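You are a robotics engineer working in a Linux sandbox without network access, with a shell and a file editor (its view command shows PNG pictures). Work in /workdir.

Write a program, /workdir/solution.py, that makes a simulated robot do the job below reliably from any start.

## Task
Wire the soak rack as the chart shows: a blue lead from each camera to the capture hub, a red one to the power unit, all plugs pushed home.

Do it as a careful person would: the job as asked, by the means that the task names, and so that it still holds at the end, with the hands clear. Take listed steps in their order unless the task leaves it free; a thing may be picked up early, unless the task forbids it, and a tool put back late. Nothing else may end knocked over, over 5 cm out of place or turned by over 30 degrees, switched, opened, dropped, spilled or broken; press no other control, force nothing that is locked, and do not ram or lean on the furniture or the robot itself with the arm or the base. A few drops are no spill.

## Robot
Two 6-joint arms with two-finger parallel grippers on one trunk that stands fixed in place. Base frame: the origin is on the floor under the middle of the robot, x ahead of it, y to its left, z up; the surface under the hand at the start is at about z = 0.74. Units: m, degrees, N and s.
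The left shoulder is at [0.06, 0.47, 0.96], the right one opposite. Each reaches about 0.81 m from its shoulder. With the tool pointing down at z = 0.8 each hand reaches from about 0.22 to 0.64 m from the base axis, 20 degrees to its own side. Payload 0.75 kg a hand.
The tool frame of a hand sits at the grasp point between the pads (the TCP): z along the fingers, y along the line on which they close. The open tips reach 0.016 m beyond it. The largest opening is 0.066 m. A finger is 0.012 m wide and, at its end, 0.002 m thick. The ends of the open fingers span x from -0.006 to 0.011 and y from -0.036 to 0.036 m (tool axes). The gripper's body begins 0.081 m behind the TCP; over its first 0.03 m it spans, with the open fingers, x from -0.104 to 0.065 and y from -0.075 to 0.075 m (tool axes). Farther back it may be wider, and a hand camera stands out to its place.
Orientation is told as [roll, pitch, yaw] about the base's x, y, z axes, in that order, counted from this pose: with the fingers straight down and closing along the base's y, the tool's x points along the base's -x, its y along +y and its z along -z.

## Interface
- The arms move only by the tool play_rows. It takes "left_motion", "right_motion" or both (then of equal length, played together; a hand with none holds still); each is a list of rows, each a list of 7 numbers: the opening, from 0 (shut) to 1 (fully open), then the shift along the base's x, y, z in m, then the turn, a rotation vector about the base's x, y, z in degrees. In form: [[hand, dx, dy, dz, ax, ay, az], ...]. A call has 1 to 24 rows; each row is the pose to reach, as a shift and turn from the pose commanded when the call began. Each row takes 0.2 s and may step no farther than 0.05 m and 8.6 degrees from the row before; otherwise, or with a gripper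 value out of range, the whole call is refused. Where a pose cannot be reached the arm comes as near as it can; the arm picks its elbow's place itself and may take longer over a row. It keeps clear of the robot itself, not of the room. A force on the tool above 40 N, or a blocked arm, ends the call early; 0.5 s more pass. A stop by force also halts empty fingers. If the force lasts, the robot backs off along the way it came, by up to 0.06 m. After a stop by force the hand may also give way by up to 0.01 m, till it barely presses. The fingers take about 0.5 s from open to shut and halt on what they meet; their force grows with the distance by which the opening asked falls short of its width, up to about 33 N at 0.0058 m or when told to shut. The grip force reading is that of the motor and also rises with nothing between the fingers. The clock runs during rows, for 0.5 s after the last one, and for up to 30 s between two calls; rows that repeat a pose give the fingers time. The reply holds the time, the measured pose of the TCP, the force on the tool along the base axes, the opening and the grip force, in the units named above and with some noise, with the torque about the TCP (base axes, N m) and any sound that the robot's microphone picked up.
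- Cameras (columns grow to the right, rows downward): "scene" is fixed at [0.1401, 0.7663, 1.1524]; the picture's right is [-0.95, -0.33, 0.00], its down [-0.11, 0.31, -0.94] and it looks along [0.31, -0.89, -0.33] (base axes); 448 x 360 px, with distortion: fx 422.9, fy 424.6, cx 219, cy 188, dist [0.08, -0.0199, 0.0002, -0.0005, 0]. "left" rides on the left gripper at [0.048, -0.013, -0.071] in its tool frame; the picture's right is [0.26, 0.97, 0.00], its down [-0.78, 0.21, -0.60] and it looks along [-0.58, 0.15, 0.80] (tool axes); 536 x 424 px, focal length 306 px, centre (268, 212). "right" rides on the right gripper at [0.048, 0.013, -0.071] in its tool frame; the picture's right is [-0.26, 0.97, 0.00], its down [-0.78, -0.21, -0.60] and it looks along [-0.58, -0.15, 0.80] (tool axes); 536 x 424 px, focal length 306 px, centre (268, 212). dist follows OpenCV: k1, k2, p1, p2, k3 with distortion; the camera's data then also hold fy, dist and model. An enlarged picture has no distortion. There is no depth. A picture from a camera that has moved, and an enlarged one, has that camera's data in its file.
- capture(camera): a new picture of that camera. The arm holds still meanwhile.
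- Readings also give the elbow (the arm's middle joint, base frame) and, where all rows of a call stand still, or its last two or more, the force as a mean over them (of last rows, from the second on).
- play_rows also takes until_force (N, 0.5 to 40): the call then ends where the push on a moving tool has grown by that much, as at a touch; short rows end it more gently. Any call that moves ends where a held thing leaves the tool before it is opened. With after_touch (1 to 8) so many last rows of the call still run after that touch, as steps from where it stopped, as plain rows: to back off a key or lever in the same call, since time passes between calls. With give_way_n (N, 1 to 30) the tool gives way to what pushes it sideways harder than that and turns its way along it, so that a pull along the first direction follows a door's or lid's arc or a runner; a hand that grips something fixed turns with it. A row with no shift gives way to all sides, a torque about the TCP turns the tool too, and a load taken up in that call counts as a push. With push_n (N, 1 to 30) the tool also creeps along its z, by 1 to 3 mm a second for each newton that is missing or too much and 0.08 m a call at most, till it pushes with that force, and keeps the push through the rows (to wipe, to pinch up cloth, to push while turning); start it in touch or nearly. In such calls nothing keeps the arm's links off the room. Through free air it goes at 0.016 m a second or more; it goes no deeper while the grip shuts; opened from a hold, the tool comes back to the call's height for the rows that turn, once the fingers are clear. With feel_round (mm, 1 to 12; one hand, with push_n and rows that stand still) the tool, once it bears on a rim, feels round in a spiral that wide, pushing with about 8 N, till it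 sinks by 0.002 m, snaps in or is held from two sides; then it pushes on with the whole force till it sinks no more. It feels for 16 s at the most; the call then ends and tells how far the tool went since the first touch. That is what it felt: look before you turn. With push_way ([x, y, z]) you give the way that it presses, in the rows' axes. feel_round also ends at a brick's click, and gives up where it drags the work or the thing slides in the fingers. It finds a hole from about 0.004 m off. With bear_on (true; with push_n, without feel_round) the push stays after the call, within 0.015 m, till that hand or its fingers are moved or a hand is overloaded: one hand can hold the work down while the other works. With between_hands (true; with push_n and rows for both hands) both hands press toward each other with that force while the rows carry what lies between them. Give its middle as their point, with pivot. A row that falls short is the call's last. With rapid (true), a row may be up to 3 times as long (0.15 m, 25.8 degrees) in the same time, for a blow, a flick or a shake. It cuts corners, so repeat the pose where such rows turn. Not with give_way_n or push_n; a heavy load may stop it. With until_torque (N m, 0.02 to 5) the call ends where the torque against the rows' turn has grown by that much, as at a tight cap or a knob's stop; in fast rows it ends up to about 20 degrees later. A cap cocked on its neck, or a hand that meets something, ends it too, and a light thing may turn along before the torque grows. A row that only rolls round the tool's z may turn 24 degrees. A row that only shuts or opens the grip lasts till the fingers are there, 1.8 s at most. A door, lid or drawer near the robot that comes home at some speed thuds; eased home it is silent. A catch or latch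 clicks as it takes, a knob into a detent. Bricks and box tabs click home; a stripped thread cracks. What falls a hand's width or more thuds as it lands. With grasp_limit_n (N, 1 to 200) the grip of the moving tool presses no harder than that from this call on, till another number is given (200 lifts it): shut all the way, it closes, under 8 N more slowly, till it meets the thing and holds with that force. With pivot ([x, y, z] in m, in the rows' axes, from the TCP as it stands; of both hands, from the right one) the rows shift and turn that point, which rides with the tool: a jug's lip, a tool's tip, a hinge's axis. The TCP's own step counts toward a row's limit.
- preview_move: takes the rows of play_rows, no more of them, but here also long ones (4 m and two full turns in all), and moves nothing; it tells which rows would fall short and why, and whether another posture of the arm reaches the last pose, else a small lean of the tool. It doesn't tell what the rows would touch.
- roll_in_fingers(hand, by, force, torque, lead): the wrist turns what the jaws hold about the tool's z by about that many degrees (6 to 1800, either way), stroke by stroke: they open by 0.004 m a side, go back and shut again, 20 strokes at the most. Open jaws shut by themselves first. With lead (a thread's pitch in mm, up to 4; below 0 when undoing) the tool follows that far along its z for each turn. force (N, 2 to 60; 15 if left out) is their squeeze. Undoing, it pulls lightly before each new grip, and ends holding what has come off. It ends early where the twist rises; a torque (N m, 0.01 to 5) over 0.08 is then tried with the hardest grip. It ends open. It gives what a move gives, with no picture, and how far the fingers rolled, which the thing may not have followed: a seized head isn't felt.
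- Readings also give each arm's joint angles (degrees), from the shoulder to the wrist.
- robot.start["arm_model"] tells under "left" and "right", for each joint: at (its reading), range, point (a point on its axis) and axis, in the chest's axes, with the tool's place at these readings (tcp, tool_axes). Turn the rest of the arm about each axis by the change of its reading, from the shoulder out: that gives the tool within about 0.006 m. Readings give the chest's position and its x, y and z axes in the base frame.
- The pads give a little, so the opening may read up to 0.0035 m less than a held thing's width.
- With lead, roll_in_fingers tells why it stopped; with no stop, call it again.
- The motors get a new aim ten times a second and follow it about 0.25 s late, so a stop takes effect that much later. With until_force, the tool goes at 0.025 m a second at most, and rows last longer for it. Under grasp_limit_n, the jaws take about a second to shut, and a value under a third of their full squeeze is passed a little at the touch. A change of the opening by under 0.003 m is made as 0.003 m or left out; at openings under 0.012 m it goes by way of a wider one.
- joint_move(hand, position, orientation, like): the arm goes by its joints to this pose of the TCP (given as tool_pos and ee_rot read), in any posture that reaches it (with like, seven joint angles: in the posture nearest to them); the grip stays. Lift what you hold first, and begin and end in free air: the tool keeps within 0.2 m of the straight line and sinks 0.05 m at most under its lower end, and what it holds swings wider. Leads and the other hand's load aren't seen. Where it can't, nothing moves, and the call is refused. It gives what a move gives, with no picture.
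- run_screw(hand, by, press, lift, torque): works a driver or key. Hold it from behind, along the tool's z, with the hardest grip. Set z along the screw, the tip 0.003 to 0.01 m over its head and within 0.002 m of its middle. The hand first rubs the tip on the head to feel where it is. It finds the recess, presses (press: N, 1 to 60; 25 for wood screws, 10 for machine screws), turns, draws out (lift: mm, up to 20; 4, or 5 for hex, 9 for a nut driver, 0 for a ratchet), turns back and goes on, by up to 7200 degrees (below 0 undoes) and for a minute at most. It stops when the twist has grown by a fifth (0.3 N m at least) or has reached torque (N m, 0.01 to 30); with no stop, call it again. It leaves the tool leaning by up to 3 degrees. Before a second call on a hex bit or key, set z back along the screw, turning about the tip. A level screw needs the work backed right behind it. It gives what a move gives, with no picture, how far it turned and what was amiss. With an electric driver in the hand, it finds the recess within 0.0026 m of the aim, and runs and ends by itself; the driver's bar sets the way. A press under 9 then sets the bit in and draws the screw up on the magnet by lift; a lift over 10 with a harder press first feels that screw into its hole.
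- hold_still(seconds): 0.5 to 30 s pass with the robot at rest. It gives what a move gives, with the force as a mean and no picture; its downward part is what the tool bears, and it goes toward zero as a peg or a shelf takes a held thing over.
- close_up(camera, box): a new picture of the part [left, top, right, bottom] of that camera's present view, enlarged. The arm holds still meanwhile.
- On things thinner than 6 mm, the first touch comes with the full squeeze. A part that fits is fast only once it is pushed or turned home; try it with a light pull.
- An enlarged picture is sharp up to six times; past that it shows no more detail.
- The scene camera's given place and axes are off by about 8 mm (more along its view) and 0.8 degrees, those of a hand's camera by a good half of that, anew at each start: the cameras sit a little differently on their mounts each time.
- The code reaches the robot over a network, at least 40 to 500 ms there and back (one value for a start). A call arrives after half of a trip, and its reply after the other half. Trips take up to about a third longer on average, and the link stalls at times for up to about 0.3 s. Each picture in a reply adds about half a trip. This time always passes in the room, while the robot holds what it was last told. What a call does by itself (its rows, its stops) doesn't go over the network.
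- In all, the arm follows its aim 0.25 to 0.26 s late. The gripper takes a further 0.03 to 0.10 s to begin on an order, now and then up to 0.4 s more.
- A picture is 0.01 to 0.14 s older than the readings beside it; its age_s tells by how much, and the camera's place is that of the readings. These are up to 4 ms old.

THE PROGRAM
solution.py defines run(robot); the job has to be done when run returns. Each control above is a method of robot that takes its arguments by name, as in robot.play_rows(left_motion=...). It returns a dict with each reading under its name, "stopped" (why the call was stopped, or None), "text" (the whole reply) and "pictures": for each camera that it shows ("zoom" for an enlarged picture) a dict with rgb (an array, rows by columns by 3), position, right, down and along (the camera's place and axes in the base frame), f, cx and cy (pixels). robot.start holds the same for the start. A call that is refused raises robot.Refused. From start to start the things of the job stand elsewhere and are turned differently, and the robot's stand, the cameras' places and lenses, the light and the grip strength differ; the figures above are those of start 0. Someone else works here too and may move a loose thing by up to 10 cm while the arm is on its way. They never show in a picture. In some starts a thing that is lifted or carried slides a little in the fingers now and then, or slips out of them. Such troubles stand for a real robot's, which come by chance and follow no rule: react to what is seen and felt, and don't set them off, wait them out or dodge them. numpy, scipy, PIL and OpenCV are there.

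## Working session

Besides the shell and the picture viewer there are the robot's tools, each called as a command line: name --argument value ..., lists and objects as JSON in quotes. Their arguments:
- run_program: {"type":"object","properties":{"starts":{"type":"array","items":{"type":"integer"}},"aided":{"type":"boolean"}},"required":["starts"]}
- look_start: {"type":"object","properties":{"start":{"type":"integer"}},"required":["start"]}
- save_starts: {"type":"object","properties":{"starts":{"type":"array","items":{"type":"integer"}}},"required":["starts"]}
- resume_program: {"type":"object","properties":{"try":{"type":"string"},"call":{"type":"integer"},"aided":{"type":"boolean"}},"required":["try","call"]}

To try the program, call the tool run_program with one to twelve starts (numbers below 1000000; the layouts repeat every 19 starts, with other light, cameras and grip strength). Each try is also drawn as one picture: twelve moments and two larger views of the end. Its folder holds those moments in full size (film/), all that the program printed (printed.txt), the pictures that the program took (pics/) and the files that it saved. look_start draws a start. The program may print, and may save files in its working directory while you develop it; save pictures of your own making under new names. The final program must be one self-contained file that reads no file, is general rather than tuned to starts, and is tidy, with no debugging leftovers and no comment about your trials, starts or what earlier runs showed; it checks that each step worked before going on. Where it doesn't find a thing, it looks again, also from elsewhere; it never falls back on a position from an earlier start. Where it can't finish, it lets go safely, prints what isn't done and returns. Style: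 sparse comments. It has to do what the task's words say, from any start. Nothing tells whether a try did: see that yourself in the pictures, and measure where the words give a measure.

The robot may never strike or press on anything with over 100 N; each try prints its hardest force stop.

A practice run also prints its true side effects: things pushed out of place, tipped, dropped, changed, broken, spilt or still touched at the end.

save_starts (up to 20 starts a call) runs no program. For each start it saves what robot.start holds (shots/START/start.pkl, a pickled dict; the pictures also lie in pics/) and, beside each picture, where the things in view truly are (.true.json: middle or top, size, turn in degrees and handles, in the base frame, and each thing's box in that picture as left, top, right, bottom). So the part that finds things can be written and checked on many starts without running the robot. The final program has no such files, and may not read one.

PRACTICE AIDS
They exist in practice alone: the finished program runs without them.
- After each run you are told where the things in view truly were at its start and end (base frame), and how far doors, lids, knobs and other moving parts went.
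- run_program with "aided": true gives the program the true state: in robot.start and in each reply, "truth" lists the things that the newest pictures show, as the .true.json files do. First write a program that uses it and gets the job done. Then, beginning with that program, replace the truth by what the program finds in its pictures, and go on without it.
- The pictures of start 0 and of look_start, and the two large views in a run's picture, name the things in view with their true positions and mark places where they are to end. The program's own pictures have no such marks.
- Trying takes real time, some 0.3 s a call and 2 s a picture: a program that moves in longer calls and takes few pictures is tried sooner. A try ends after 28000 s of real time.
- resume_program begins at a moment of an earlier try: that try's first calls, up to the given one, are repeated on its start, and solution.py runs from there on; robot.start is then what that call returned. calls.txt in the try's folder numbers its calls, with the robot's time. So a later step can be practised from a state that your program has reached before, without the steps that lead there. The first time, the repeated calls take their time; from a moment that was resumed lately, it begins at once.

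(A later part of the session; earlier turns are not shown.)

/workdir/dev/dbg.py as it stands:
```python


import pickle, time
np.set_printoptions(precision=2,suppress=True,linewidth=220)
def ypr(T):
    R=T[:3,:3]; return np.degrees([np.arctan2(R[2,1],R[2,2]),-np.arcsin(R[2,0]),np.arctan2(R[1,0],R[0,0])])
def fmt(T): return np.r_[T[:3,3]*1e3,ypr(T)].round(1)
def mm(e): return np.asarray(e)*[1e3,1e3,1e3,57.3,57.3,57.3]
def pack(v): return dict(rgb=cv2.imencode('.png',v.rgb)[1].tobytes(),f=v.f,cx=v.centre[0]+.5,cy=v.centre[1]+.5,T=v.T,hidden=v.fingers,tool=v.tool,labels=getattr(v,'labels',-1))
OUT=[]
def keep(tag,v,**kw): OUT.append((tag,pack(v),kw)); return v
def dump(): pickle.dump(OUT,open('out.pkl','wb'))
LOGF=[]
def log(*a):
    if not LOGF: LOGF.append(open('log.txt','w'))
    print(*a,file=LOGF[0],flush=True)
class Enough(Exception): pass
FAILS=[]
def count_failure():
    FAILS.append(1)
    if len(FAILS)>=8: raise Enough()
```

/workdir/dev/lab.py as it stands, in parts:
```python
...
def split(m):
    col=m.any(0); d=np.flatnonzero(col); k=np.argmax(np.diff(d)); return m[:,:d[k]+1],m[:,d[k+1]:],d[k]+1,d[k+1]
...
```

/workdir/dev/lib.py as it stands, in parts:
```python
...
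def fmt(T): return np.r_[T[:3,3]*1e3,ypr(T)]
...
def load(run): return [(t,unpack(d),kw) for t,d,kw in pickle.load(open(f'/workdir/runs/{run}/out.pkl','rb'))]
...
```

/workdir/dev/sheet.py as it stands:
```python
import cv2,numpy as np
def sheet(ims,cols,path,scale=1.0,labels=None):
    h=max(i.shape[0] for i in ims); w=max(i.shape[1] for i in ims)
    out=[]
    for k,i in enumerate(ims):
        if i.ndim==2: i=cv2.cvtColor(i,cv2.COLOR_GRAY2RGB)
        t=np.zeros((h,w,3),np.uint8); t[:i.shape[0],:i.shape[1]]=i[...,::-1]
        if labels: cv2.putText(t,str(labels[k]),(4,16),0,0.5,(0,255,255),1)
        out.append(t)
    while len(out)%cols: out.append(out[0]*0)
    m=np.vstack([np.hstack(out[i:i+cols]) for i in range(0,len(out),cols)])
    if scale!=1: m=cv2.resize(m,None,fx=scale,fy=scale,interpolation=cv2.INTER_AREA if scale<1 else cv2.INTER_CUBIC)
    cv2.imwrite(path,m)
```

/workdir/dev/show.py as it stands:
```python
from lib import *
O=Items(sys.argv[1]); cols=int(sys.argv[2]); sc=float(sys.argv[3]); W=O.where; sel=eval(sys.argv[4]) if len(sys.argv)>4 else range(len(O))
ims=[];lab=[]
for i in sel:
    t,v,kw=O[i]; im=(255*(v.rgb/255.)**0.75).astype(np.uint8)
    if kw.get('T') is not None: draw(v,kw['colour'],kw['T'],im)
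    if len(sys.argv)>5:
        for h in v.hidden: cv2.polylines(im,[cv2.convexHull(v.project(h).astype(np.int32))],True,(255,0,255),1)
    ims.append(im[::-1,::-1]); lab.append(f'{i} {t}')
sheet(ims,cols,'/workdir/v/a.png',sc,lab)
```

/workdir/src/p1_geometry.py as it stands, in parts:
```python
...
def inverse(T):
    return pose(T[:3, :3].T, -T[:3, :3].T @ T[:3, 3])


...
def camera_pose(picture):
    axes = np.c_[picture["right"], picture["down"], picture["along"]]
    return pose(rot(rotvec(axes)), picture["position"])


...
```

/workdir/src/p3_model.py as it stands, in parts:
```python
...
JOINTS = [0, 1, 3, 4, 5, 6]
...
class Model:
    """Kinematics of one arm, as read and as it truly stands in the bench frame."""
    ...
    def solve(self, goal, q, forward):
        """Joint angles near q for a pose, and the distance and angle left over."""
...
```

View /workdir/v/a.png

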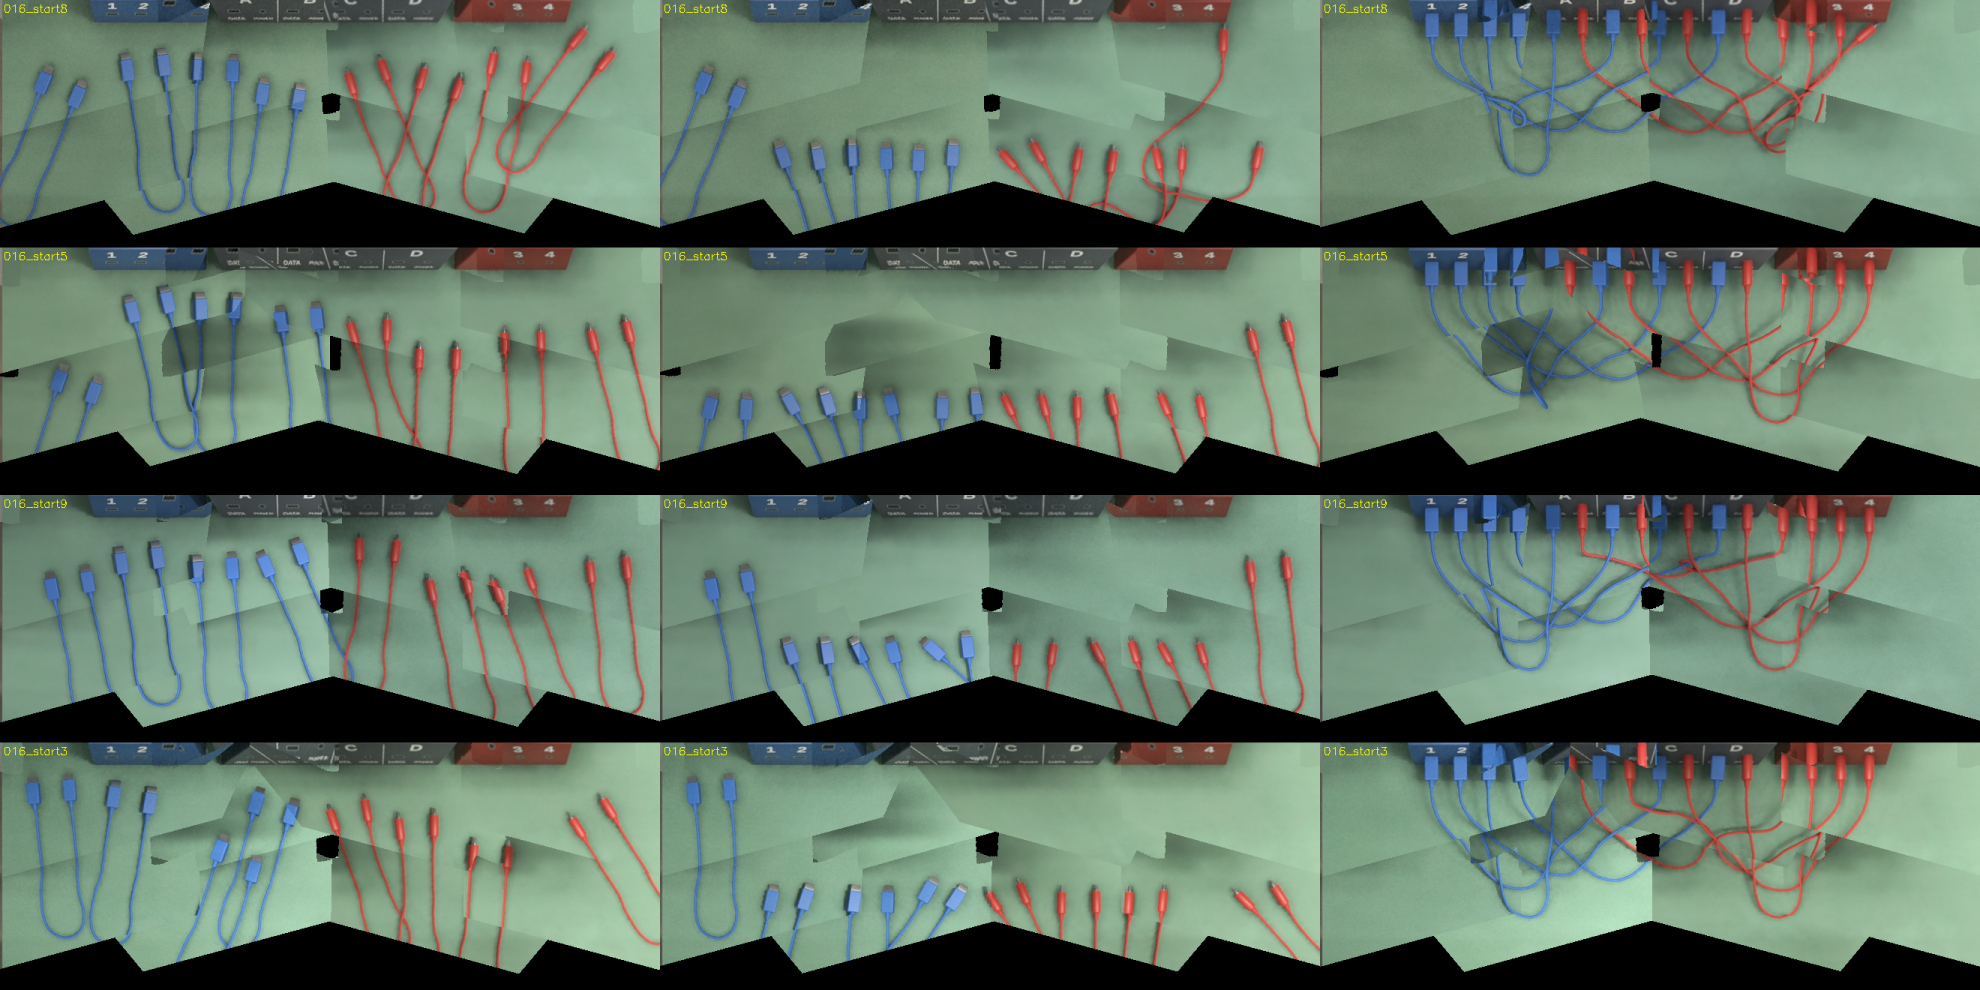

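```bash
cd /workdir; grep -E "==|FAIL|pop|STOP|relay|moved|grip" runs/016_start8/log.txt | cut -c1-190
```

```text
== tidy blue plug [-49.  271.9   4.6  -1.6   0.5   6.9] [-170.  273.    5.    0.   -0.    0.] t 94.7 pic 9
  grip -14 30 18.3
== tidy blue plug [-42.6 224.    3.7  -6.5   0.3   7. ] [-170.  227.    5.    0.   -0.    0.] t 125.6 pic 12
  grip -14 30 17.7
== tidy blue plug [-48.5 175.5   3.8  -6.6   0.1  -3.3] [-170.  183.    5.    0.   -0.    0.] t 156.2 pic 16
  grip -14 30 18.9
== tidy blue plug [-50.7 127.5   3.8  -5.3   0.4  -3.3] [-170.  137.    5.    0.   -0.    0.] t 183.3 pic 19
  grip -14 30 18.9
  moved blue plug [-170.  183.    5.    0.   -0.    0.] [-163.3  184.2    4.7    2.9   -0.3    1.8] 1.0
== tidy blue plug [-89.3  40.3   4.7  -0.1   0.4  -9.5] [-170.   47.    5.    0.   -0.    0.] t 215.8 pic 23
  grip -14 30 21.6
== tidy blue plug [-81.3  88.    4.6   1.1   0.1  -9.5] [-170.   93.    5.    0.   -0.    0.] t 247.4 pic 26
  grip -14 30 21.6
  moved blue plug [-170.   47.    5.    0.   -0.    0.] [-163.6   49.2    4.7   -2.4   -0.4   -3.7] 1.0
== tidy red plug [ -40.7 -375.2    5.7   -0.4    0.4  -38.7] [-170. -353.    6.    0.   -0.    0.] t 281.1 pic 30
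  grip -14 26 21.1
== tidy red plug [ -10.8 -337.9    5.5   -0.5    0.1  -38.9] [-170. -307.    6.    0.   -0.    0.] t 314.6 pic 33
  FAILED it lies out of reach
== tidy red plug [-67.9 -24.4   5.8  -0.1  -0.3  17.1] [-170.  -27.    6.    0.   -0.    0.] t 318.4 pic 34
  grip -14 26 21.6
== tidy red plug [-50.5 -67.3   5.3  -0.4   0.5  19.8] [-170.  -73.    6.    0.   -0.    0.] t 348.4 pic 37
  grip -14 26 21.7
  moved red plug [-170.  -73.    6.    0.   -0.    0.] [-163.4  -62.7    5.6   -0.4   -0.1   14.4] 1.0
== tidy red plug [ -75.2 -173.9    5.7   -0.     0.3  -19.7] [-170. -163.    6.    0.   -0.    0.] t 380.6 pic 41
  grip -14 26 20.0
== tidy red plug [ -62.4 -125.8    5.2    0.4    0.3   -5.6] [-170. -117.    6.    0.   -0.    0.] t 407.1 pic 44
  grip -14 26 17.2
== tidy red plug [ -52.4 -263.7    5.3   -0.1    0.8   -5.3] [-170. -253.    6.    0.   -0.    0.] t 437.6 pic 48
  grip -14 26 9.5
== tidy red plug [ -40.8 -219.3    5.4   -0.6    0.1  -12. ] [-170. -207.    6.    0.   -0.    0.] t 467.3 pic 51
  grip -14 26 12.8
  moved red plug [-170. -207.    6.    0.   -0.    0.] [-203.2 -215.9    5.8    0.     0.4 -167.8] 0.57
== tidy red plug [ -14.2 -334.5    5.5    0.1    0.9  -31.3] [-170. -307.    6.    0.   -0.    0.] t 500.0 pic 55
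  grip -14 26 15.4
== tidy red plug [-171.7 -366.6    5.3   -0.5    0.8  -29.7] [-170. -353.    6.    0.   -0.    0.] t 529.2 pic 58
  moved red plug [-170. -307.    6.    0.   -0.    0.] [-169.2 -314.4    5.3   -0.3    0.4   -4.3] 1.0
  grip -14 26 21.1
  moved red plug [-168.8 -255.5    5.6   -0.1   -0.2    1.3] [-162.1 -257.     5.8   -0.1    0.1   -2.9] 0.68
  moved red plug [-169.2 -314.4    5.3   -0.3    0.4   -4.3] [ -10.5 -311.3    5.7   -0.     0.2   -1.3] 1.0
  moved red plug [-203.2 -215.9    5.8    0.     0.4 -167.8] [-168.4 -221.3    5.8    0.1    0.1   14.9] 1.0
== red plug for camera A [-172.1  -15.1    5.7   -0.3    0.3   41.8] t 590.7 pic 71
  relay right -20 0 [-171.   15.    6.    0.   -0.    0.]
  grip -14 26 16.8
== red plug for camera A [-171.   15.    6.    0.   -0.    0.] t 635.2 pic 74
  grip -14 26 12.6
== red plug for power unit port 1 [-159.6  -57.6    5.5    0.1   -0.5   31.5] t 691.0 pic 79
  moved red plug for power unit port 1 [-159.6  -57.6    5.5    0.1   -0.5   31.5] [-154.1  -77.8    5.4   -0.7   -0.1  -55.6] 1.0
  moved red plug for power unit port 3 [-171.7 -164.3    5.7   -0.3    0.1   -9.1] [-161.3 -167.     5.9   -0.1    0.7  -10.2] 0.53
  grip -14 26 10.1
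== blue plug for hub port 4 [-169.9   95.2    4.6   -0.1    0.5   -1.7] t 751.0 pic 84
  grip -14 30 17.0
== blue plug for camera D [-163.4   48.4    3.6   -6.1    0.8   -5. ] t 802.3 pic 89
  moved blue plug for camera D [-163.4   48.4    3.6   -6.1    0.8   -5. ] [-160.6   39.4    4.1    1.8    0.6  -51.9] 1.0
  relay left -20 0 [-156.   15.    5.    0.   -0.    0.]
  grip -14 30 21.4
== blue plug for camera D [-156.   15.    5.    0.   -0.    0.] t 852.0 pic 92
  grip -14 30 21.6
== blue plug for hub port 2 [-163.2  184.4    4.5   -0.3    0.7    2.3] t 906.7 pic 97
  grip -14 30 17.0
== blue plug for camera C [-167.5  137.3    3.8   -6.1    0.1    1.2] t 956.2 pic 102
  moved blue plug for camera C [-167.5  137.3    3.8   -6.1    0.1    1.2] [-162.8  125.2    4.3    2.1   -0.   -49.1] 1.0
  relay left -20 0 [-187.3   80.9    5.     0.    -0.    25. ]
  grip -14 30 21.5
== blue plug for camera C [-187.3   80.9    5.     0.    -0.    25. ] t 1009.4 pic 105
  relay left -20 0 [-186.   30.    5.    0.   -0.    0.]
  grip -14 30 21.5
== blue plug for camera C [-186.   30.    5.    0.   -0.    0.] t 1060.9 pic 108
  moved red plug for power unit port 3 [-161.3 -167.     5.9   -0.1    0.7  -10.2] [-199.8 -160.     6.5    0.2   -1.4  169.9] 0.71
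  grip -14 30 21.6
== red plug for power unit port 3 [-199.8 -160.     6.5    0.2   -1.4  169.9] t 1119.3 pic 113
  moved red plug for camera C [-168.4 -221.3    5.8    0.1    0.1   14.9] [-202.6 -230.2    5.6    0.3    0.4 -164.4] 0.58
  grip -14 26 21.1
== red plug for camera B [-169.3 -119.4    5.4    0.1    0.   -14.5] t 1166.7 pic 118
  moved red plug for camera B [-169.3 -119.4    5.4    0.1    0.   -14.5] [-166.9 -104.6    5.5    0.4   -0.2   57.5] 1.0
  grip -14 26 21.6
== blue plug for hub port 1 [-166.4  281.     4.7   -0.3    0.7   19.4] t 1221.6 pic 123
  moved blue plug for camera B [-168.   233.     4.6   -0.2    0.6   11.3] [-166.6  246.4    4.6   -0.9   -0.5    7.2] 0.71
  moved blue plug for hub port 1 [-166.4  281.     4.7   -0.3    0.7   19.4] [-167.2  230.4    4.9   -0.1   -0.2   13.5] 0.71
  grip -24 30 -2.8
      STOP stopped in row 1 (left hand): the force on the tool passed its limit a [-194.7  223.1   25.6 -179.8   22.3 -167.7] [-1.3, 0.3, 1.5]
  FAILED the left arm stopped in row 1 (left hand): the force on the tool passed its limit at 44 N (the readings are from after the stop); the commanded pose is now the measured one
== blue plug for hub port 1 [-169.3  228.6    5.     0.    -0.    12.2] t 1285.3 pic 136
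  grip -24 30 -1.7
      STOP stopped in row 1 (left hand): the force on the tool passed its limit a [-192.8  221.5   25.5  180.    22.5 -172.5] [0.8, -3.1, -1.3]
  FAILED the left arm stopped in row 1 (left hand): the force on the tool passed its limit at 46 N (the readings are from after the stop); the commanded pose is now the measured one
== blue plug for hub port 1 [-167.   224.9    5.     0.    -0.     7.5] t 1308.8 pic 139
  moved blue plug for camera B [-166.6  246.4    4.6   -0.9   -0.5    7.2] [-160.7  245.8    4.     5.    -0.1   -1.5] 1.0
  grip -16 23 -0.6
== blue plug for camera B [-160.7  245.8    4.     5.    -0.1   -1.5] t 1372.2 pic 145
  moved blue plug for camera B [-160.7  245.8    4.     5.    -0.1   -1.5] [-163.   237.7    4.7    1.4   -0.9 -117.6] 1.0
  grip -14 30 22.0
== red plug for power unit port 4 [-168.2 -257.     5.7    0.3    0.    -4.4] t 1430.1 pic 150
  grip -14 26 10.2
== red plug for camera C [-167.9 -220.8    5.6    0.1    0.3   10.2] t 1479.6 pic 155
  moved red plug for camera C [-167.9 -220.8    5.6    0.1    0.3   10.2] [-165.  -222.1    5.6   -0.     0.3  -46.3] 0.97
  grip -14 26 15.0
== blue plug for camera A [-85.2 332.7   4.5  -0.2   1.4 -20.7] t 1526.5 pic 160
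  grip -14 30 21.6
== blue plug for hub port 3 [-66.8 376.8   4.2   2.1   0.  -22.6] t 1575.7 pic 165
  moved blue plug for hub port 3 [-66.8 376.8   4.2   2.1   0.  -22.6] [-64.  384.3   4.2  -3.5  -0.   46.7] 1.0
  grip -14 30 21.5
== red plug for camera D [  -9.7 -311.7    5.4   -0.     0.9   -1.5] t 1629.4 pic 171
  grip -20 19 1.5
       ['heard: pop']
== red plug for power unit port 2 [-167.6 -360.2    5.5   -0.1    1.   -35.9] t 1723.5 pic 191
  moved red plug for power unit port 2 [-167.6 -360.2    5.5   -0.1    1.   -35.9] [-167.7 -347.3    5.7    0.3   -0.5  -78.8] 1.0
  grip -14 26 21.1
== red plug for power unit port 4 [   0.7 -291.    32.6    0.2   -0.2   -0.1] t 1817.2 pic 211
  moved red plug for power unit port 4 [ -21. -291.    6.    0.   -0.    0.] [  -6.1 -297.9    5.8   -0.3    0.1  -49.5] 0.97
  FAILED it lies out of reach
== red plug for power unit port 4 [  -6.3 -297.9    5.6    2.6   -1.2  -49.5] t 1863.9 pic 223
  FAILED it lies out of reach
== red plug for power unit port 4 [  -6.3 -297.9    5.6    2.5   -1.6  -49.5] t 1867.1 pic 225
  FAILED it lies out of reach
== red plug for power unit port 4 [  -6.2 -297.9    5.7    2.4   -1.7  -49.5] t 1870.3 pic 227
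  FAILED it lies out of reach
== red plug for power unit port 4 [  -6.3 -297.9    5.5    2.    -1.5  -49.5] t 1912.8 pic 244
  FAILED it lies out of reach
== red plug for power unit port 4 [  -6.3 -297.9    5.6    2.4   -1.5  -49.4] t 1922.2 pic 246
  FAILED it lies out of reach
```

```bash
cd /workdir; for s in 2 3 5 6 9 13; do echo "#### $s"; grep -E "^== (blue|red)|FAIL|pop|STOP|relay" runs/016_start$s/log.txt | cut -c1-150 | grep -B2 -A1 -E "FAIL|pop|STOP"; done
```

```text
#### 2
== blue plug for hub port 2 [-168.6  142.5    4.7   -0.1    0.3    0.1] t 1077.5 pic 126
== blue plug for camera C [-169.    98.1    4.4    2.6    0.3   27.6] t 1131.9 pic 131
  FAILED the fingers closed to 0 mm
== blue plug for camera C [-99.2 231.6   5.    0.   -0.  111.2] t 1201.6 pic 144
      STOP stopped in row 3 (left hand): the arm was blocked; the commanded pose  [ -27.8  -18.5   43.4 -179.3   39.8 -174.5] [5.2, -7.7, -1.0]
  FAILED the left arm stopped in row 3 (left hand): the arm was blocked; the commanded pose is now the measured one
== blue plug for camera C [-156.    0.    5.    0.   -0.    0.] t 1272.8 pic 148
#### 3
== blue plug for camera C [-168.8  135.8    4.7    1.    -0.3   -2.1] t 909.8 pic 92
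== red plug for camera B [-103.2  -92.9    6.1    0.2   -0.6  111.8] t 1020.7 pic 107
  FAILED it was not found
== red plug for camera B [ -79.1 -132.4    6.1    0.2   -0.3  -62.4] t 1112.3 pic 129
  FAILED it was not found
== red plug for camera B [ -86.  -133.4    5.9    0.1   -0.2  -67.4] t 1200.7 pic 151
--
== blue plug for camera B [-187.3  125.9    5.     0.    -0.    25. ] t 1514.5 pic 189
== red plug for power unit port 4 [-167.4 -232.1    5.3    0.4    0.4   -4.3] t 1596.9 pic 195
      STOP stopped in row 3 (right hand): the force on the tool passed its limit  [ -15.9 -291.9   41.7  178.8   18.3  178.5] [-2.6, -1.4, 2.7]
  FAILED the right arm stopped in row 3 (right hand): the force on the tool passed its limit at 40 N (the readings are from after the stop); the comma
== red plug for power unit port 4 [-111. -270.    6.    0.   -0.    0.] t 1663.1 pic 199
#### 5
== blue plug for camera A [-171.   324.5    4.6   -1.     0.1   -3.9] t 1301.9 pic 136
  relay left -20 0 [-142.3  320.9    5.     0.    -0.    25. ]
      STOP stopped in row 1 (left hand): the force on the tool passed its limit a [-182.1  321.7   28.  -179.3   21.1  174.5] [2.3, -4.8, 0.0]
  FAILED the left arm stopped in row 1 (left hand): the force on the tool passed its limit at 53 N (the readings are from after the stop); the command
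== blue plug for camera A [-168.6  320.1    5.     0.    -0.    -5.7] t 1333.3 pic 139
  relay left -20 0 [-142.3  320.9    5.     0.    -0.    25. ]
      STOP stopped in row 4 (left hand): the force on the tool passed its limit a [-186.   322.    27.3 -179.6   20.8  167.8] [-1.0, 0.0, 6.0]
  FAILED the left arm stopped in row 4 (left hand): the force on the tool passed its limit at 40 N (the readings are from after the stop); the command
== blue plug for camera A [-171.9  320.2    4.8   -0.4    0.8  -12.5] t 1355.3 pic 142
  relay left -20 0 [-141.  270.    5.    0.   -0.    0.]
      STOP stopped in row 1 (left hand): the force on the tool passed its limit a [-184.1  320.9   28.3 -179.8   21.   169.5] [2.8, -3.6, 0.9]
  FAILED the left arm stopped in row 1 (left hand): the force on the tool passed its limit at 49 N (the readings are from after the stop); the command
== blue plug for camera A [-170.   318.2    5.     0.    -0.   -10.6] t 1382.1 pic 145
--
== red plug for camera D [ -79.  -346.3    5.7    0.1    0.6   14.4] t 1496.6 pic 155
== red plug for power unit port 2 [ -67.5 -393.5    5.     0.1    0.2   13.8] t 1547.0 pic 160
      STOP stopped in row 3 (right hand): the force on the tool passed its limit  [ -13.9 -223.8   46.8  179.9    0.7  180. ] [-5.0, -2.3, 1.0]
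  FAILED the right arm stopped in row 3 (right hand): the force on the tool passed its limit at 40 N (the readings are from after the stop); the comma
== red plug for power unit port 2 [-126. -270.    6.    0.   -0.    0.] t 1609.0 pic 165
#### 6
== blue plug for camera C [-110.8  144.9    5.2   -0.2   -0.1   73.7] t 735.8 pic 75
== red plug for camera A [-157.7  -27.1    5.3    0.1    0.9  -30.8] t 805.5 pic 80
      STOP stopped in row 4 (left hand): the arm was blocked; the commanded pose  [ -20.7   91.1   44.3 -163.9   40.8 -169.2] [1.4, -1.7, 1.8]
  FAILED the left arm stopped in row 4 (left hand): the arm was blocked; the commanded pose is now the measured one
       ['heard: pop']
== red plug for camera A [-156.  180.    6.    0.   -0.    0.] t 952.8 pic 98
--
== red plug for power unit port 4 [-168.4 -250.6    5.3   -0.2    1.2  -25.3] t 1443.3 pic 136
== red plug for camera C [-167.5 -203.1    5.2    0.7   -0.   -18.4] t 1495.6 pic 141
      STOP stopped in row 4 (right hand): the force on the tool passed its limit  [-20.1 -52.6  41.1 179.6  14.4 179. ] [9.7, 9.1, 2.3]
  FAILED the right arm stopped in row 4 (right hand): the force on the tool passed its limit at 40 N (the readings are from after the stop); the comma
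== red plug for camera C [-156.  -45.    6.    0.   -0.    0.] t 1566.5 pic 145
#### 9
== red plug for camera B [-166.7 -135.9    5.3    0.3    0.4   26.6] t 1306.6 pic 127
== blue plug for hub port 1 [-168.1  270.5    4.5   -0.7    0.7   19. ] t 1367.0 pic 132
      STOP stopped in row 1 (left hand): the force on the tool passed its limit a [-181.   227.1   32.  -178.2   23.  -173.1] [-6.5, 4.0, 13.7]
  FAILED the left arm stopped in row 1 (left hand): the force on the tool passed its limit at 40 N (the readings are from after the stop); the command
== blue plug for hub port 1 [-166.4  228.1    5.     0.    -0.     6.3] t 1398.3 pic 135
#### 13
== blue plug for camera C [-167.1  111.6    4.2    2.3    0.8   43. ] t 925.3 pic 88
  relay left -20 0 [-172.3   80.9    5.     0.    -0.    25. ]
  FAILED the fingers closed to 2 mm
      STOP stopped in row 4 (left hand): the force on the tool passed its limit a [-79.  227.5  44.8 151.3  22.8 -64.6] [14.4, -8.5, -1.2]
== blue plug for camera C [-102.9  247.3    5.     0.    -0.   124.1] t 1020.4 pic 101
--
== red plug for camera B [-166.9 -125.3    5.2   -0.5    0.2  -18.3] t 1252.9 pic 124
== blue plug for hub port 1 [-167.3  279.8    4.4    2.6   -0.6  -15.3] t 1315.0 pic 129
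  FAILED it did not go into its socket
== blue plug for hub port 1 [-111.  270.    5.    0.   -0.    0.] t 1566.6 pic 141
== blue plug for camera B [-166.5  232.6    4.9   -0.3   -0.3  -23.4] t 1623.0 pic 146
      STOP stopped in row 4 (left hand): the force on the tool passed its limit a [ -25.3   49.7   45.5 -179.9   14.9 -179.4] [5.1, -4.5, -0.6]
  FAILED the left arm stopped in row 4 (left hand): the force on the tool passed its limit at 40 N (the readings are from after the stop); the command
== blue plug for camera B [-156.   15.    5.    0.   -0.    0.] t 1694.8 pic 150
```

```bash
cd /workdir; cat > dev/stats.py <<'E'
import sys,re,collections,numpy as np
np.set_printoptions(precision=1,suppress=True,linewidth=200)
def arrs(l): return [np.array(m.replace(',',' ').split(),float) for m in re.findall(r'\[([^\]\']*)\]',l)]
R=[]
for run in sys.argv[1:]:
    cur=None
    for l in open(f'/workdir/runs/{run}/log.txt'):
        l=l.rstrip()
        if l.startswith('=='): cur=dict(run=run,name=l[3:l.index('[')],tries=[],stop='',ease=None,plan=None); R.append(cur)
        if cur is None: continue
        if l.startswith('  plan'): cur['plan']=l[7:]
        if l.startswith('  lined'): cur['ease']=l.split()[-1]
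        if l.startswith('    push 3'): cur['tries'].append([])
        if l.startswith('    push'): a=arrs(l); cur['tries'][-1].append((float(l.split()[1]),a[0],a[2],l.endswith('True')))
        if 'STOP' in l: cur['stop']+=' BLOCK' if 'blocked' in l else ' FORCE'
        if l.startswith('  home') and 'home' not in cur: cur['home']=arrs(l)[0]
for c in R:
    if c['tries'] and (len(c['tries'])>1 or c['stop'] or len(sys.argv)<3):
        print(c['run'][4:],c['name'].replace('plug for ','').ljust(24),c['plan'],'ease',c['ease'],c['stop'],'|',' ; '.join(f"{t[-1][0]:.0f}N x{t[-1][1][0]:.0f} F{t[-1][2][0]:.0f}{'*' if t[-1][3] else ''}" for t in c['tries']))
for col in('blue','red'):
    n=[len(c['tries']) for c in R if c['tries'] and col in c['name']]; print(col,collections.Counter(n))
print(collections.Counter(c['plan'] for c in R if c['tries']))
E
python3 dev/stats.py $(ls runs | grep ^016)
```

```text
start13 blue hub port 1          ('left', -15) ease 14  | 10N x2 F-22 ; 10N x2 F-24 ; 10N x2 F-17 ; 10N x2 F-11 ; 10N x2 F-18 ; 10N x2 F-22 ; 10N x2 F-15 ; 10N x2 F-15
start13 blue camera B            ('left', -18) ease 10  FORCE | 3N x4 F-13
start13 red power unit port 4    ('right', -15) ease 14  | 17N x9 F-35 ; 10N x10 F-26*
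start2 blue camera C            ('left', -22) ease 14  BLOCK | 17N x7 F-22
start3 blue camera B            ('right', -26) ease 5  | 10N x3 F-18 ; 10N x10 F-21*
start3 red power unit port 4    ('right', -15) ease 14  FORCE | 14N x9 F-29
start5 blue hub port 3          ('left', -15) ease 14  | 10N x3 F-21 ; 10N x2 F-20 ; 10N x11 F-19*
start5 red power unit port 2    ('right', -22) ease 14  FORCE | 10N x10 F-32
start5 blue camera A            ('left', -38) ease 11  | 10N x2 F-18 ; 10N x2 F-28 ; 14N x11 F-31*
start6 red camera A             ('left', -42) ease 13  BLOCK | 14N x9 F-18
start6 blue camera B            ('right', -30) ease 7  | 10N x1 F-13 ; 10N x10 F-12*
start6 red camera C             ('right', -15) ease 14  FORCE | 6N x6 F-26
start8 blue hub port 1          ('left', -22) ease 14  | 10N x2 F-27 ; 10N x10 F-19*
blue Counter({1: 53, 2: 3, 3: 2, 8: 1})
red Counter({1: 59, 2: 1})
Counter({"('right', -22)": 32, "('left', -22)": 30, "('right', -15)": 15, "('right', -18)": 11, "('left', -15)": 10, "('left', -18)": 5, "('right', -26)": 4, "('left', -26)": 2, "('left', -30)": 2, "('right', -30)": 2, "('right', -34)": 2, "('right', -38)": 2, "('left', -38)": 1, "('left', -42)": 1})
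```

```bash
cd /workdir; for s in 2 3 5 6 13; do echo "### $s"; grep -B7 -E "STOP" runs/016_start$s/log.txt | grep -E "push|STOP|step" | cut -c1-170; done
```

```text
### 2
    step [ 0.79  0.21 -0.25] [-8.8, 10.6, 3.5]
    step [ 2.66 -0.74  0.6 ] [-7.9, 12.0, 4.8]
    push 3 [5.86 1.14 0.32] [ 0.16 -0.3  -0.46] [-8.8, 6.5, 3.9] False
    push 6.5 [ 6.14  0.72 -0.05] [ 0.55 -0.36 -0.73] [-14.0, 4.8, 5.1] False
    push 10 [ 6.21  0.72 -0.14] [ 0.33 -0.5  -0.33] [-20.8, 10.7, 4.8] False
    push 14 [ 6.3   0.98 -0.04] [ 0.33 -0.5  -0.43] [-23.0, 6.0, 3.8] False
    push 17 [6.67 1.03 0.1 ] [ 0.79 -0.55 -0.84] [-22.4, -1.0, 1.2] False
      STOP stopped in row 3 (left hand): the arm was blocked; the commanded pose  [ -27.8  -18.5   43.4 -179.3   39.8 -174.5] [5.2, -7.7, -1.0]
### 3
    step [-1.8   0.63 -0.4 ] [-8.5, -2.0, 2.7]
    step [ 0.59  0.17 -0.1 ] [-7.7, -2.7, 2.8]
    step [ 2.06  0.38 -0.45] [-6.2, -1.4, 4.2]
    push 3 [ 4.52  0.32 -0.43] [-0.21  0.21  0.1 ] [-13.1, -2.5, 6.6] False
    push 6.5 [ 5.9   0.48 -0.87] [-0.2   0.11  0.11] [-21.6, -2.9, 10.2] False
    push 10 [ 6.89  0.29 -1.44] [-0.39  0.23  0.34] [-24.2, -1.8, 9.8] False
    push 14 [ 9.1   0.28 -1.35] [-0.75  0.75  0.58] [-28.7, -2.8, 7.2] False
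      STOP stopped in row 3 (right hand): the force on the tool passed its limit  [ -15.9 -291.9   41.7  178.8   18.3  178.5] [-2.6, -1.4, 2.7]
### 5
      STOP stopped in row 1 (left hand): the force on the tool passed its limit a [-182.1  321.7   28.  -179.3   21.1  174.5] [2.3, -4.8, 0.0]
      STOP stopped in row 4 (left hand): the force on the tool passed its limit a [-186.   322.    27.3 -179.6   20.8  167.8] [-1.0, 0.0, 6.0]
      STOP stopped in row 1 (left hand): the force on the tool passed its limit a [-184.1  320.9   28.3 -179.8   21.   169.5] [2.8, -3.6, 0.9]
    step [-4.19  0.38 -0.31] [-11.0, -3.4, 1.9]
    step [-1.35  0.04  0.21] [-10.9, -2.5, 2.8]
    step [ 0.55  0.54 -0.29] [-11.1, -3.1, 1.9]
    step [ 1.88 -0.22 -0.45] [-6.4, -1.9, 4.5]
    push 3 [ 5.61 -0.2  -0.05] [-0.09  0.34  0.14] [-7.3, -0.5, 4.9] False
    push 6.5 [ 7.31 -0.3  -0.37] [0.11 0.03 0.53] [-27.3, -5.5, 7.8] False
    push 10 [ 9.85 -0.31 -0.47] [-0.1   0.54  0.13] [-31.5, -5.2, 5.4] False
      STOP stopped in row 3 (right hand): the force on the tool passed its limit  [ -13.9 -223.8   46.8  179.9    0.7  180. ] [-5.0, -2.3, 1.0]
### 6
    step [-0.48 -0.95  0.05] [-8.6, 11.1, 4.1]
    step [ 1.79 -0.51 -1.12] [-7.3, 8.5, 5.0]
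    push 3 [ 3.59 -0.74 -0.81] [ 0.11  0.04 -0.08] [-7.2, 2.0, 4.5] False
    push 6.5 [ 6.   -0.87 -0.99] [ 0.21 -0.04 -0.1 ] [-19.2, 13.6, 5.8] False
    push 10 [ 6.89 -0.95 -0.8 ] [-0.09  0.01 -0.05] [-17.7, 4.2, 3.6] False
    push 14 [ 9.35 -0.53  0.04] [-0.11  0.23  0.15] [-17.9, 2.7, -0.2] False
      STOP stopped in row 4 (left hand): the arm was blocked; the commanded pose  [ -20.7   91.1   44.3 -163.9   40.8 -169.2] [1.4, -1.7, 1.8]
    step [-7.58  0.35  0.35] [-10.7, -11.1, 2.1]
    step [-4.28  0.32 -0.24] [-11.3, -10.8, 2.2]
    step [-3.5  -0.21 -0.54] [-10.2, -9.0, 3.6]
    step [ 0.43 -0.02 -0.41] [-12.6, -11.5, 2.7]
    step [ 1.25  0.   -0.56] [-14.6, -13.2, 3.7]
    push 3 [ 3.2  -0.01 -1.39] [ 0.04 -0.2   0.27] [-12.1, -5.1, 7.6] False
    push 6.5 [ 5.95 -0.22 -1.75] [-0.25 -0.1   0.48] [-25.6, -14.9, 8.4] False
      STOP stopped in row 4 (right hand): the force on the tool passed its limit  [-20.1 -52.6  41.1 179.6  14.4 179. ] [9.7, 9.1, 2.3]
### 13
      STOP stopped in row 4 (left hand): the force on the tool passed its limit a [-79.  227.5  44.8 151.3  22.8 -64.6] [14.4, -8.5, -1.2]
    step [-10.08  -0.41   0.56] [-8.8, 8.3, 1.7]
    step [-6.74 -0.43  0.04] [-12.2, 14.5, 2.2]
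    step [-3.89  0.03  0.62] [-12.9, 14.8, 2.3]
    step [-0.98 -0.12  0.54] [-13.1, 14.8, 2.6]
    step [ 1.13 -0.14  0.38] [-13.1, 14.4, 2.2]
    step [ 1.64 -1.52 -0.15] [-14.1, 15.2, 2.6]
    push 3 [ 3.78 -1.84 -0.24] [ 0.17 -0.49 -0.6 ] [-13.2, 9.2, 6.6] False
      STOP stopped in row 4 (left hand): the force on the tool passed its limit a [ -25.3   49.7   45.5 -179.9   14.9 -179.4] [5.1, -4.5, -0.6]
```

```bash
cd /workdir; awk '/^== blue plug for hub port 1/{f=1} /^== blue plug for camera B/{f=0} f' runs/016_start13/log.txt | grep -vE "step|push (3|6.5) " | cut -c1-210; cd dev; python3 show.py 016_start13 4 0.75 "[130,131,132,133,136,139,143,144]"
```

```text
== blue plug for hub port 1 [-167.3  279.8    4.4    2.6   -0.6  -15.3] t 1315.0 pic 129
  close [-166.9  279.7    4.2    0.9   -0.8  -14.9] 1.0 True
  plan ('left', -15)
  grip -14 30 17.5
  hover [-0.3 -0.1  1.  -1.3  1.9 -0.1] 1.0
  at [ 8.73 -3.02 -2.13 -0.34 -3.78  0.96] -0.0
  held [ 1.2  0.2  0.  -0.1 -5.8  0.2] 0.96 labels 3 play [-0.01 -0.01 -0.01 -0.   -0.01  0.01] tip in plug [-25.52  -0.1   -0.32]
  lined [26.54  0.09  1.39  0.29  4.49  0.51] 14
  held [ 0.3  0.  -0.2 -0.1 -0.5 -0.1] 1.0 labels 3 play [ 0.    0.   -0.01  0.01 -0.02  0.  ] tip in plug [-25.79  -0.16   0.11]
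  lined [29.05 -1.04  1.77 -0.45 -0.72  0.6 ] 14
    push 10 [ 2.2   2.69 -2.05] [ 0.23 -0.76 -0.17] [-22.2, 3.7, 6.1] False
    slack [1.06 2.09 1.05]
  held [-0.2  0.2  0.1 -0.   0.   0.5] 0.99 labels 3 play [-0.  0.  0.  0. -0.  0.] tip in plug [-25.64  -0.13   0.  ]
  lined [29.93 -0.81 -2.39 -0.16 -1.98  0.2 ] 14
    push 10 [ 2.14  4.   -1.32] [ 0.17 -0.8  -0.24] [-23.6, 5.6, 7.0] False
    slack [1.17 2.93 1.83]
  held [-0.2  0.1  0.2  0.  -0.1  0.3] 0.99 labels 3 play [-0.   -0.01 -0.01 -0.   -0.02  0.  ] tip in plug [-25.49  -0.09  -0.18]
  lined [28.58  0.37 -2.39 -0.26 -1.5   0.46] 14
    push 10 [ 1.94  3.49 -1.74] [ 0.3  -0.73 -0.23] [-16.9, 1.4, 6.6] False
    slack [1.19 2.1  1.92]
  held [-0.  -0.   0.1  0.  -0.1 -0.1] 0.99 labels 3 play [-0.01 -0.    0.   -0.    0.    0.01] tip in plug [-25.45  -0.08  -0.21]
  lined [28.37 -0.49 -2.73 -0.3  -1.74  0.72] 14
    push 10 [ 2.29  3.27 -3.23] [ 0.22 -0.55 -0.38] [-10.9, -2.2, 4.4] False
    slack [1.72 2.11 0.62]
  held [-0.2  0.2  0.7 -0.1 -1.5  0.5] 0.99 labels 3 play [-0. -0. -0.  0. -0.  0.] tip in plug [-25.26  -0.05  -0.31]
  lined [28.76  0.58 -3.07 -0.07 -0.38  0.08] 14
    push 10 [ 1.97  3.92 -1.21] [ 0.17 -0.6  -1.08] [-18.4, 1.5, 6.9] False
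    slack [1.32 2.67 2.08]
  held [-0.  -0.   0.2 -0.1 -0.4 -0. ] 0.99 labels 3 play [-0.   -0.01 -0.01 -0.   -0.01  0.  ] tip in plug [-25.24  -0.05  -0.32]
  lined [28.07 -0.07 -2.48 -0.36 -1.39  0.65] 14
    push 10 [ 2.09  3.58 -1.2 ] [ 0.17 -0.71 -0.67] [-22.1, 4.1, 6.8] False
    slack [1.51 2.1  3.35]
  held [-0.  -0.1  0.1 -0.  -0.3 -0.1] 0.99 labels 3 play [-0.01 -0.   -0.   -0.   -0.01  0.01] tip in plug [-25.2   -0.06  -0.34]
  lined [28.27  1.37 -2.25 -0.14 -1.44  0.6 ] 14
    push 10 [ 1.9   4.42 -2.21] [ 0.1  -0.66 -0.46] [-14.8, 0.5, 6.6] False
    slack [1.33 3.68 1.28]
  held [ 0.  -0.   0.2 -0.1 -0.9 -0.1] 0.98 labels 3 play [-0. -0. -0. -0. -0.  0.] tip in plug [-25.25  -0.08  -0.17]
  lined [28.03 -0.85 -1.34 -0.36 -0.6   0.15] 14
    push 10 [ 2.    4.06 -1.44] [ 0.19 -0.73 -0.77] [-15.3, 0.6, 5.4] False
    slack [1.25 3.48 1.56]
  FAILED it did not go into its socket
== blue plug for hub port 1 [-111.  270.    5.    0.   -0.    0.] t 1566.6 pic 141
  close [-113.5  263.     4.7    0.6   -2.5  -26.5] 0.98 True
  plan ('left', -15)
  grip -14 30 21.6
  hover [-0.2 -0.   0.5 -1.1  3.4  0.3] 1.0
  at [ 5.22 -2.51  0.54 -0.29 -1.95  0.76] -0.0
  held [ 0.8  0.1 -0.1 -0.5 -2.8  0.2] 0.99 labels 3 play [ 0.   -0.   -0.01  0.01 -0.01  0.  ] tip in plug [-21.09   0.05  -3.51]
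  lined [27.77  1.76  0.85  1.1   1.63  0.7 ] 14
       ['heard: snap']
    push 10 [10.85 -1.19 -0.33] [ 0.66  0.23 -0.03] [-16.5, 1.3, 6.1] True
    slack [10.16 -2.12 -0.05]
  home [ 0.5 -0.2 -0.2 -0.7  0.4 -0.4] 1.0
```

View /workdir/v/a.png

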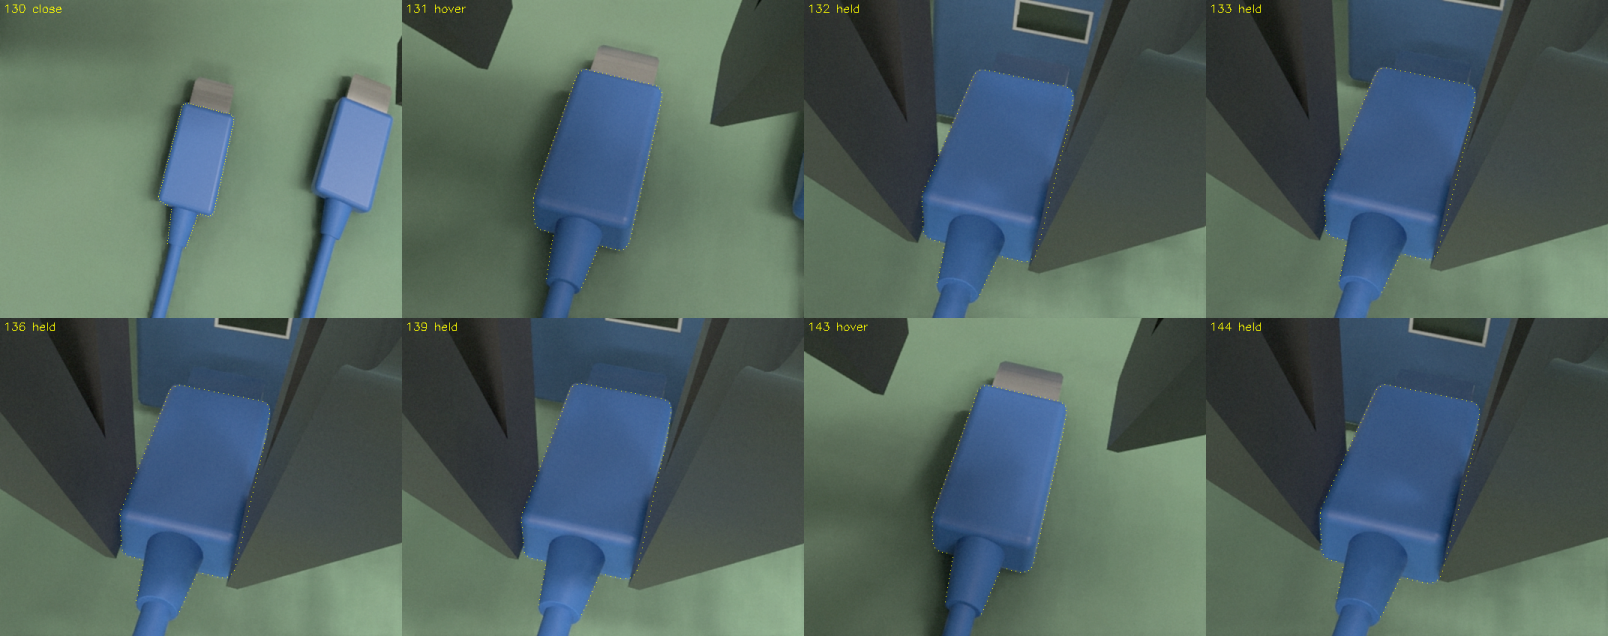

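```bash
cd /workdir; awk '/^== blue plug for hub port 1/{f=1} /^== blue plug for camera B/{f=0} f' runs/016_start13/log.txt | grep -E "step|push|lined" | cut -c1-150 | sed -n '1,32p;83,100p'; echo; grep -h "^  at " runs/016_*/log.txt | tr -d '[]' | awk '{d=sqrt($2*$2+$3*$3+$4*$4); if (d>3) print}' ; grep -h "^  at " runs/016_*/log.txt | wc -l; ls runs/016_start13 | head -20; grep -n "" runs/016_start13/calls.txt | awk -F't=' 'NR<5'
```

```text
  lined [26.54  0.09  1.39  0.29  4.49  0.51] 14
  lined [29.05 -1.04  1.77 -0.45 -0.72  0.6 ] 14
    step [-13.49   1.03  -1.54] [-9.0, 4.0, 2.0]
    step [-7.88  0.52 -1.51] [-2.3, 0.1, 2.0]
    step [-7.31  1.31 -0.66] [-8.3, 3.9, 2.1]
    step [-4.75  2.29 -0.68] [-3.4, 1.6, 2.5]
    step [-3.04  2.46 -0.88] [-9.4, 3.2, 2.8]
    step [-2.03  2.88 -1.96] [-6.7, 3.1, 4.1]
    push 3 [ 1.87  2.62 -1.95] [-0.38 -0.46  0.31] [1.0, -1.5, 1.9] False
    push 6.5 [ 1.99  2.85 -2.04] [ 0.02 -0.56  0.09] [-17.7, 4.6, 4.9] False
    push 10 [ 2.2   2.69 -2.05] [ 0.23 -0.76 -0.17] [-22.2, 3.7, 6.1] False
  lined [29.93 -0.81 -2.39 -0.16 -1.98  0.2 ] 14
    step [-12.82   1.06   0.88] [-4.9, 2.1, 4.8]
    step [-10.71   0.23  -1.  ] [-8.9, 3.1, 3.8]
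    step [-7.93 -0.5  -0.92] [-8.8, 4.8, 2.1]
    step [-4.54  1.56 -0.39] [-5.8, 3.7, 3.4]
    step [-1.54  2.16 -0.06] [-2.8, 1.2, 3.5]
    step [-1.71  2.62 -1.15] [-6.1, 2.1, 3.4]
    push 3 [ 1.83  3.87 -0.73] [-0.33 -0.69  0.06] [-1.6, -1.0, 1.9] False
    push 6.5 [ 2.    4.2  -1.06] [-0.03 -0.7  -0.08] [-20.2, 4.4, 6.7] False
    push 10 [ 2.14  4.   -1.32] [ 0.17 -0.8  -0.24] [-23.6, 5.6, 7.0] False
  lined [28.58  0.37 -2.39 -0.26 -1.5   0.46] 14
    step [-13.36  -0.31   0.9 ] [-6.1, 2.1, 3.2]
    step [-9.66  1.06  0.14] [-8.4, 3.7, 4.1]
    step [-8.22  1.63 -0.72] [-8.4, 4.2, 3.4]
    step [-6.23  2.13 -1.33] [-8.5, 4.7, 3.0]
    step [-1.74  2.15 -0.88] [-8.4, 3.8, 3.2]
    step [-1.06  2.23 -1.03] [-7.4, 3.2, 3.3]
    push 3 [ 1.91  3.37 -0.98] [-0.41 -0.72  0.03] [-0.5, -1.2, 2.6] False
    push 6.5 [ 1.76  3.35 -1.62] [ 0.01 -0.74  0.21] [-14.5, 2.7, 4.2] False
    push 10 [ 1.94  3.49 -1.74] [ 0.3  -0.73 -0.23] [-16.9, 1.4, 6.6] False
  lined [28.37 -0.49 -2.73 -0.3  -1.74  0.72] 14
    step [-11.01  -1.61   0.04] [-9.6, 5.0, 2.4]
    step [-7.24 -1.35 -0.26] [-9.0, 5.0, 1.6]
    step [-3.78 -1.27 -0.78] [-8.1, 3.9, 2.3]
    step [-1.6  -1.3   0.11] [-8.5, 4.4, 3.0]
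    step [ 0.08 -0.94 -0.5 ] [-10.2, 4.3, 1.3]
    step [ 1.64 -1.7  -0.55] [-11.4, 4.4, 3.1]
    push 3 [ 3.81 -2.01 -0.28] [ 0.18 -0.48  0.33] [-13.4, 4.5, 5.1] False
    push 6.5 [ 5.7  -1.43 -0.36] [ 0.38 -0.38  0.19] [-20.6, 6.2, 8.0] False
    push 10 [10.85 -1.19 -0.33] [ 0.66  0.23 -0.03] [-16.5, 1.3, 6.1] True

  at -2.74  4.43 -7.59 -0.74  1.4  -1.22 25.076015449713168
  at  8.73 -3.02 -2.13 -0.34 -3.78  0.96 -0.0
  at  5.22 -2.51  0.54 -0.29 -1.95  0.76 -0.0
  at  3.21 -4.4   1.07 -2.34 -0.62  1.11 -0.0
  at  -3.28   5.7  -11.42  -0.64   1.96  -1.1  25.002767304827046
  at -2.88  2.97 -5.86  0.8   0.56  0.29 -0.0
  at -2.11  1.76 -4.82  0.53  0.44 -0.41 0.0
  at 0.66 2.97 1.1  0.04 0.06 0.93 -0.0
  at -0.56 -1.89 -2.88 -0.55  0.55 -0.31 -0.0
  at -3.92 -4.36 -3.29 -0.91  0.52  0.23 0.0
  at  2.18  1.71  1.39 -0.17 -0.28 -0.08 0.0
  at -1.74  2.07 -4.15  0.42  0.52  0.33 0.0
  at -1.48  2.   -3.61  0.14  0.44  0.54 -0.0
  at -3.12  3.15 -5.33  1.28  0.75 -0.1  -0.0
  at -3.31  2.69 -5.54  0.66  0.71  0.25 0.0
237
calls.txt
film
film.png
items
log.txt
pics
printed.txt
solution.py
1:1 3.9 s play_rows
2:2 7.9 s play_rows
3:3 11.5 s play_rows
4:4 11.8 s capture
```

```bash
cd /workdir; awk '$2>1315 && $2<1375' runs/016_start13/calls.txt | tr '\n' ';' | cut -c1-1500; echo; ls runs/016_start13/pics | sed -n '1,3p;250,290p' | tr '\n' ' '; cat > dev/t36.py <<'E'
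from lib import *
import json
run=sys.argv[1]; st=pickle.load(open(f'/workdir/shots/{int(sys.argv[2])%19}/start.pkl','rb'))
M={s:Model(st,s) for s in('left','right')}; Q={s:np.radians(st[f'{s}_joint angles'])[JOINTS] for s in M}
print(np.degrees(M['left'].limits).T)
for f in sorted(glob.glob(f'/workdir/runs/{run}/pics/*.json'),key=lambda f:int(f.split('/')[-1].split('_')[0])):
    n=int(f.split('/')[-1].split('_')[0]); side=f.split('_')[-1][:-5]
    if side in M and int(sys.argv[3])<=n<=int(sys.argv[4]):
        d=json.load(open(f)); T=camera_pose(d)@inverse(M[side].mount); q,e=M[side].solve(T,Q[side],M[side].read); print(n,side,fmt(T),np.degrees(q),e.round(5))
E
```

```text
699 1315.2 s capture;700 1315.7 s close_up;701 1321.0 s play_rows;702 1324.0 s play_rows;703 1324.2 s capture;704 1324.8 s close_up;705 1328.3 s play_rows;706 1328.6 s capture;707 1329.1 s close_up;708 1331.4 s play_rows;709 1333.6 s play_rows;710 1335.8 s play_rows;711 1338.2 s play_rows;712 1340.3 s play_rows;713 1342.5 s play_rows;714 1344.0 s play_rows;715 1348.8 s play_rows;716 1351.6 s play_rows;717 1355.0 s play_rows;718 1356.4 s play_rows;719 1358.5 s play_rows;720 1360.7 s play_rows;721 1361.0 s capture;722 1361.4 s close_up;723 1363.0 s play_rows;724 1365.2 s play_rows;725 1365.4 s capture;726 1365.8 s close_up;727 1368.2 s play_rows;728 1370.4 s play_rows;729 1371.9 s play_rows;730 1373.5 s play_rows;

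000_left.json 000_left.png 000_right.json 1298_zoom.png 1300_right.json 1300_right.png 1301_zoom.json 1301_zoom.png 1303_right.json 1303_right.png 1305_right.json 1305_right.png 1307_right.json 1307_right.png 1309_right.json 1309_right.png 130_right.json 130_right.png 1312_left.json 1312_left.png 1314_left.json 1314_left.png 1316_left.json 1316_left.png 1318_left.json 1318_left.png 131_zoom.json 131_zoom.png 148_right.json 148_right.png 149_zoom.json 149_zoom.png 152_right.json 152_right.png 153_zoom.json 153_zoom.png 171_right.json 171_right.png 173_right.json 173_right.png 174_zoom.json 174_zoom.png 176_right.json 176_right.png 
```

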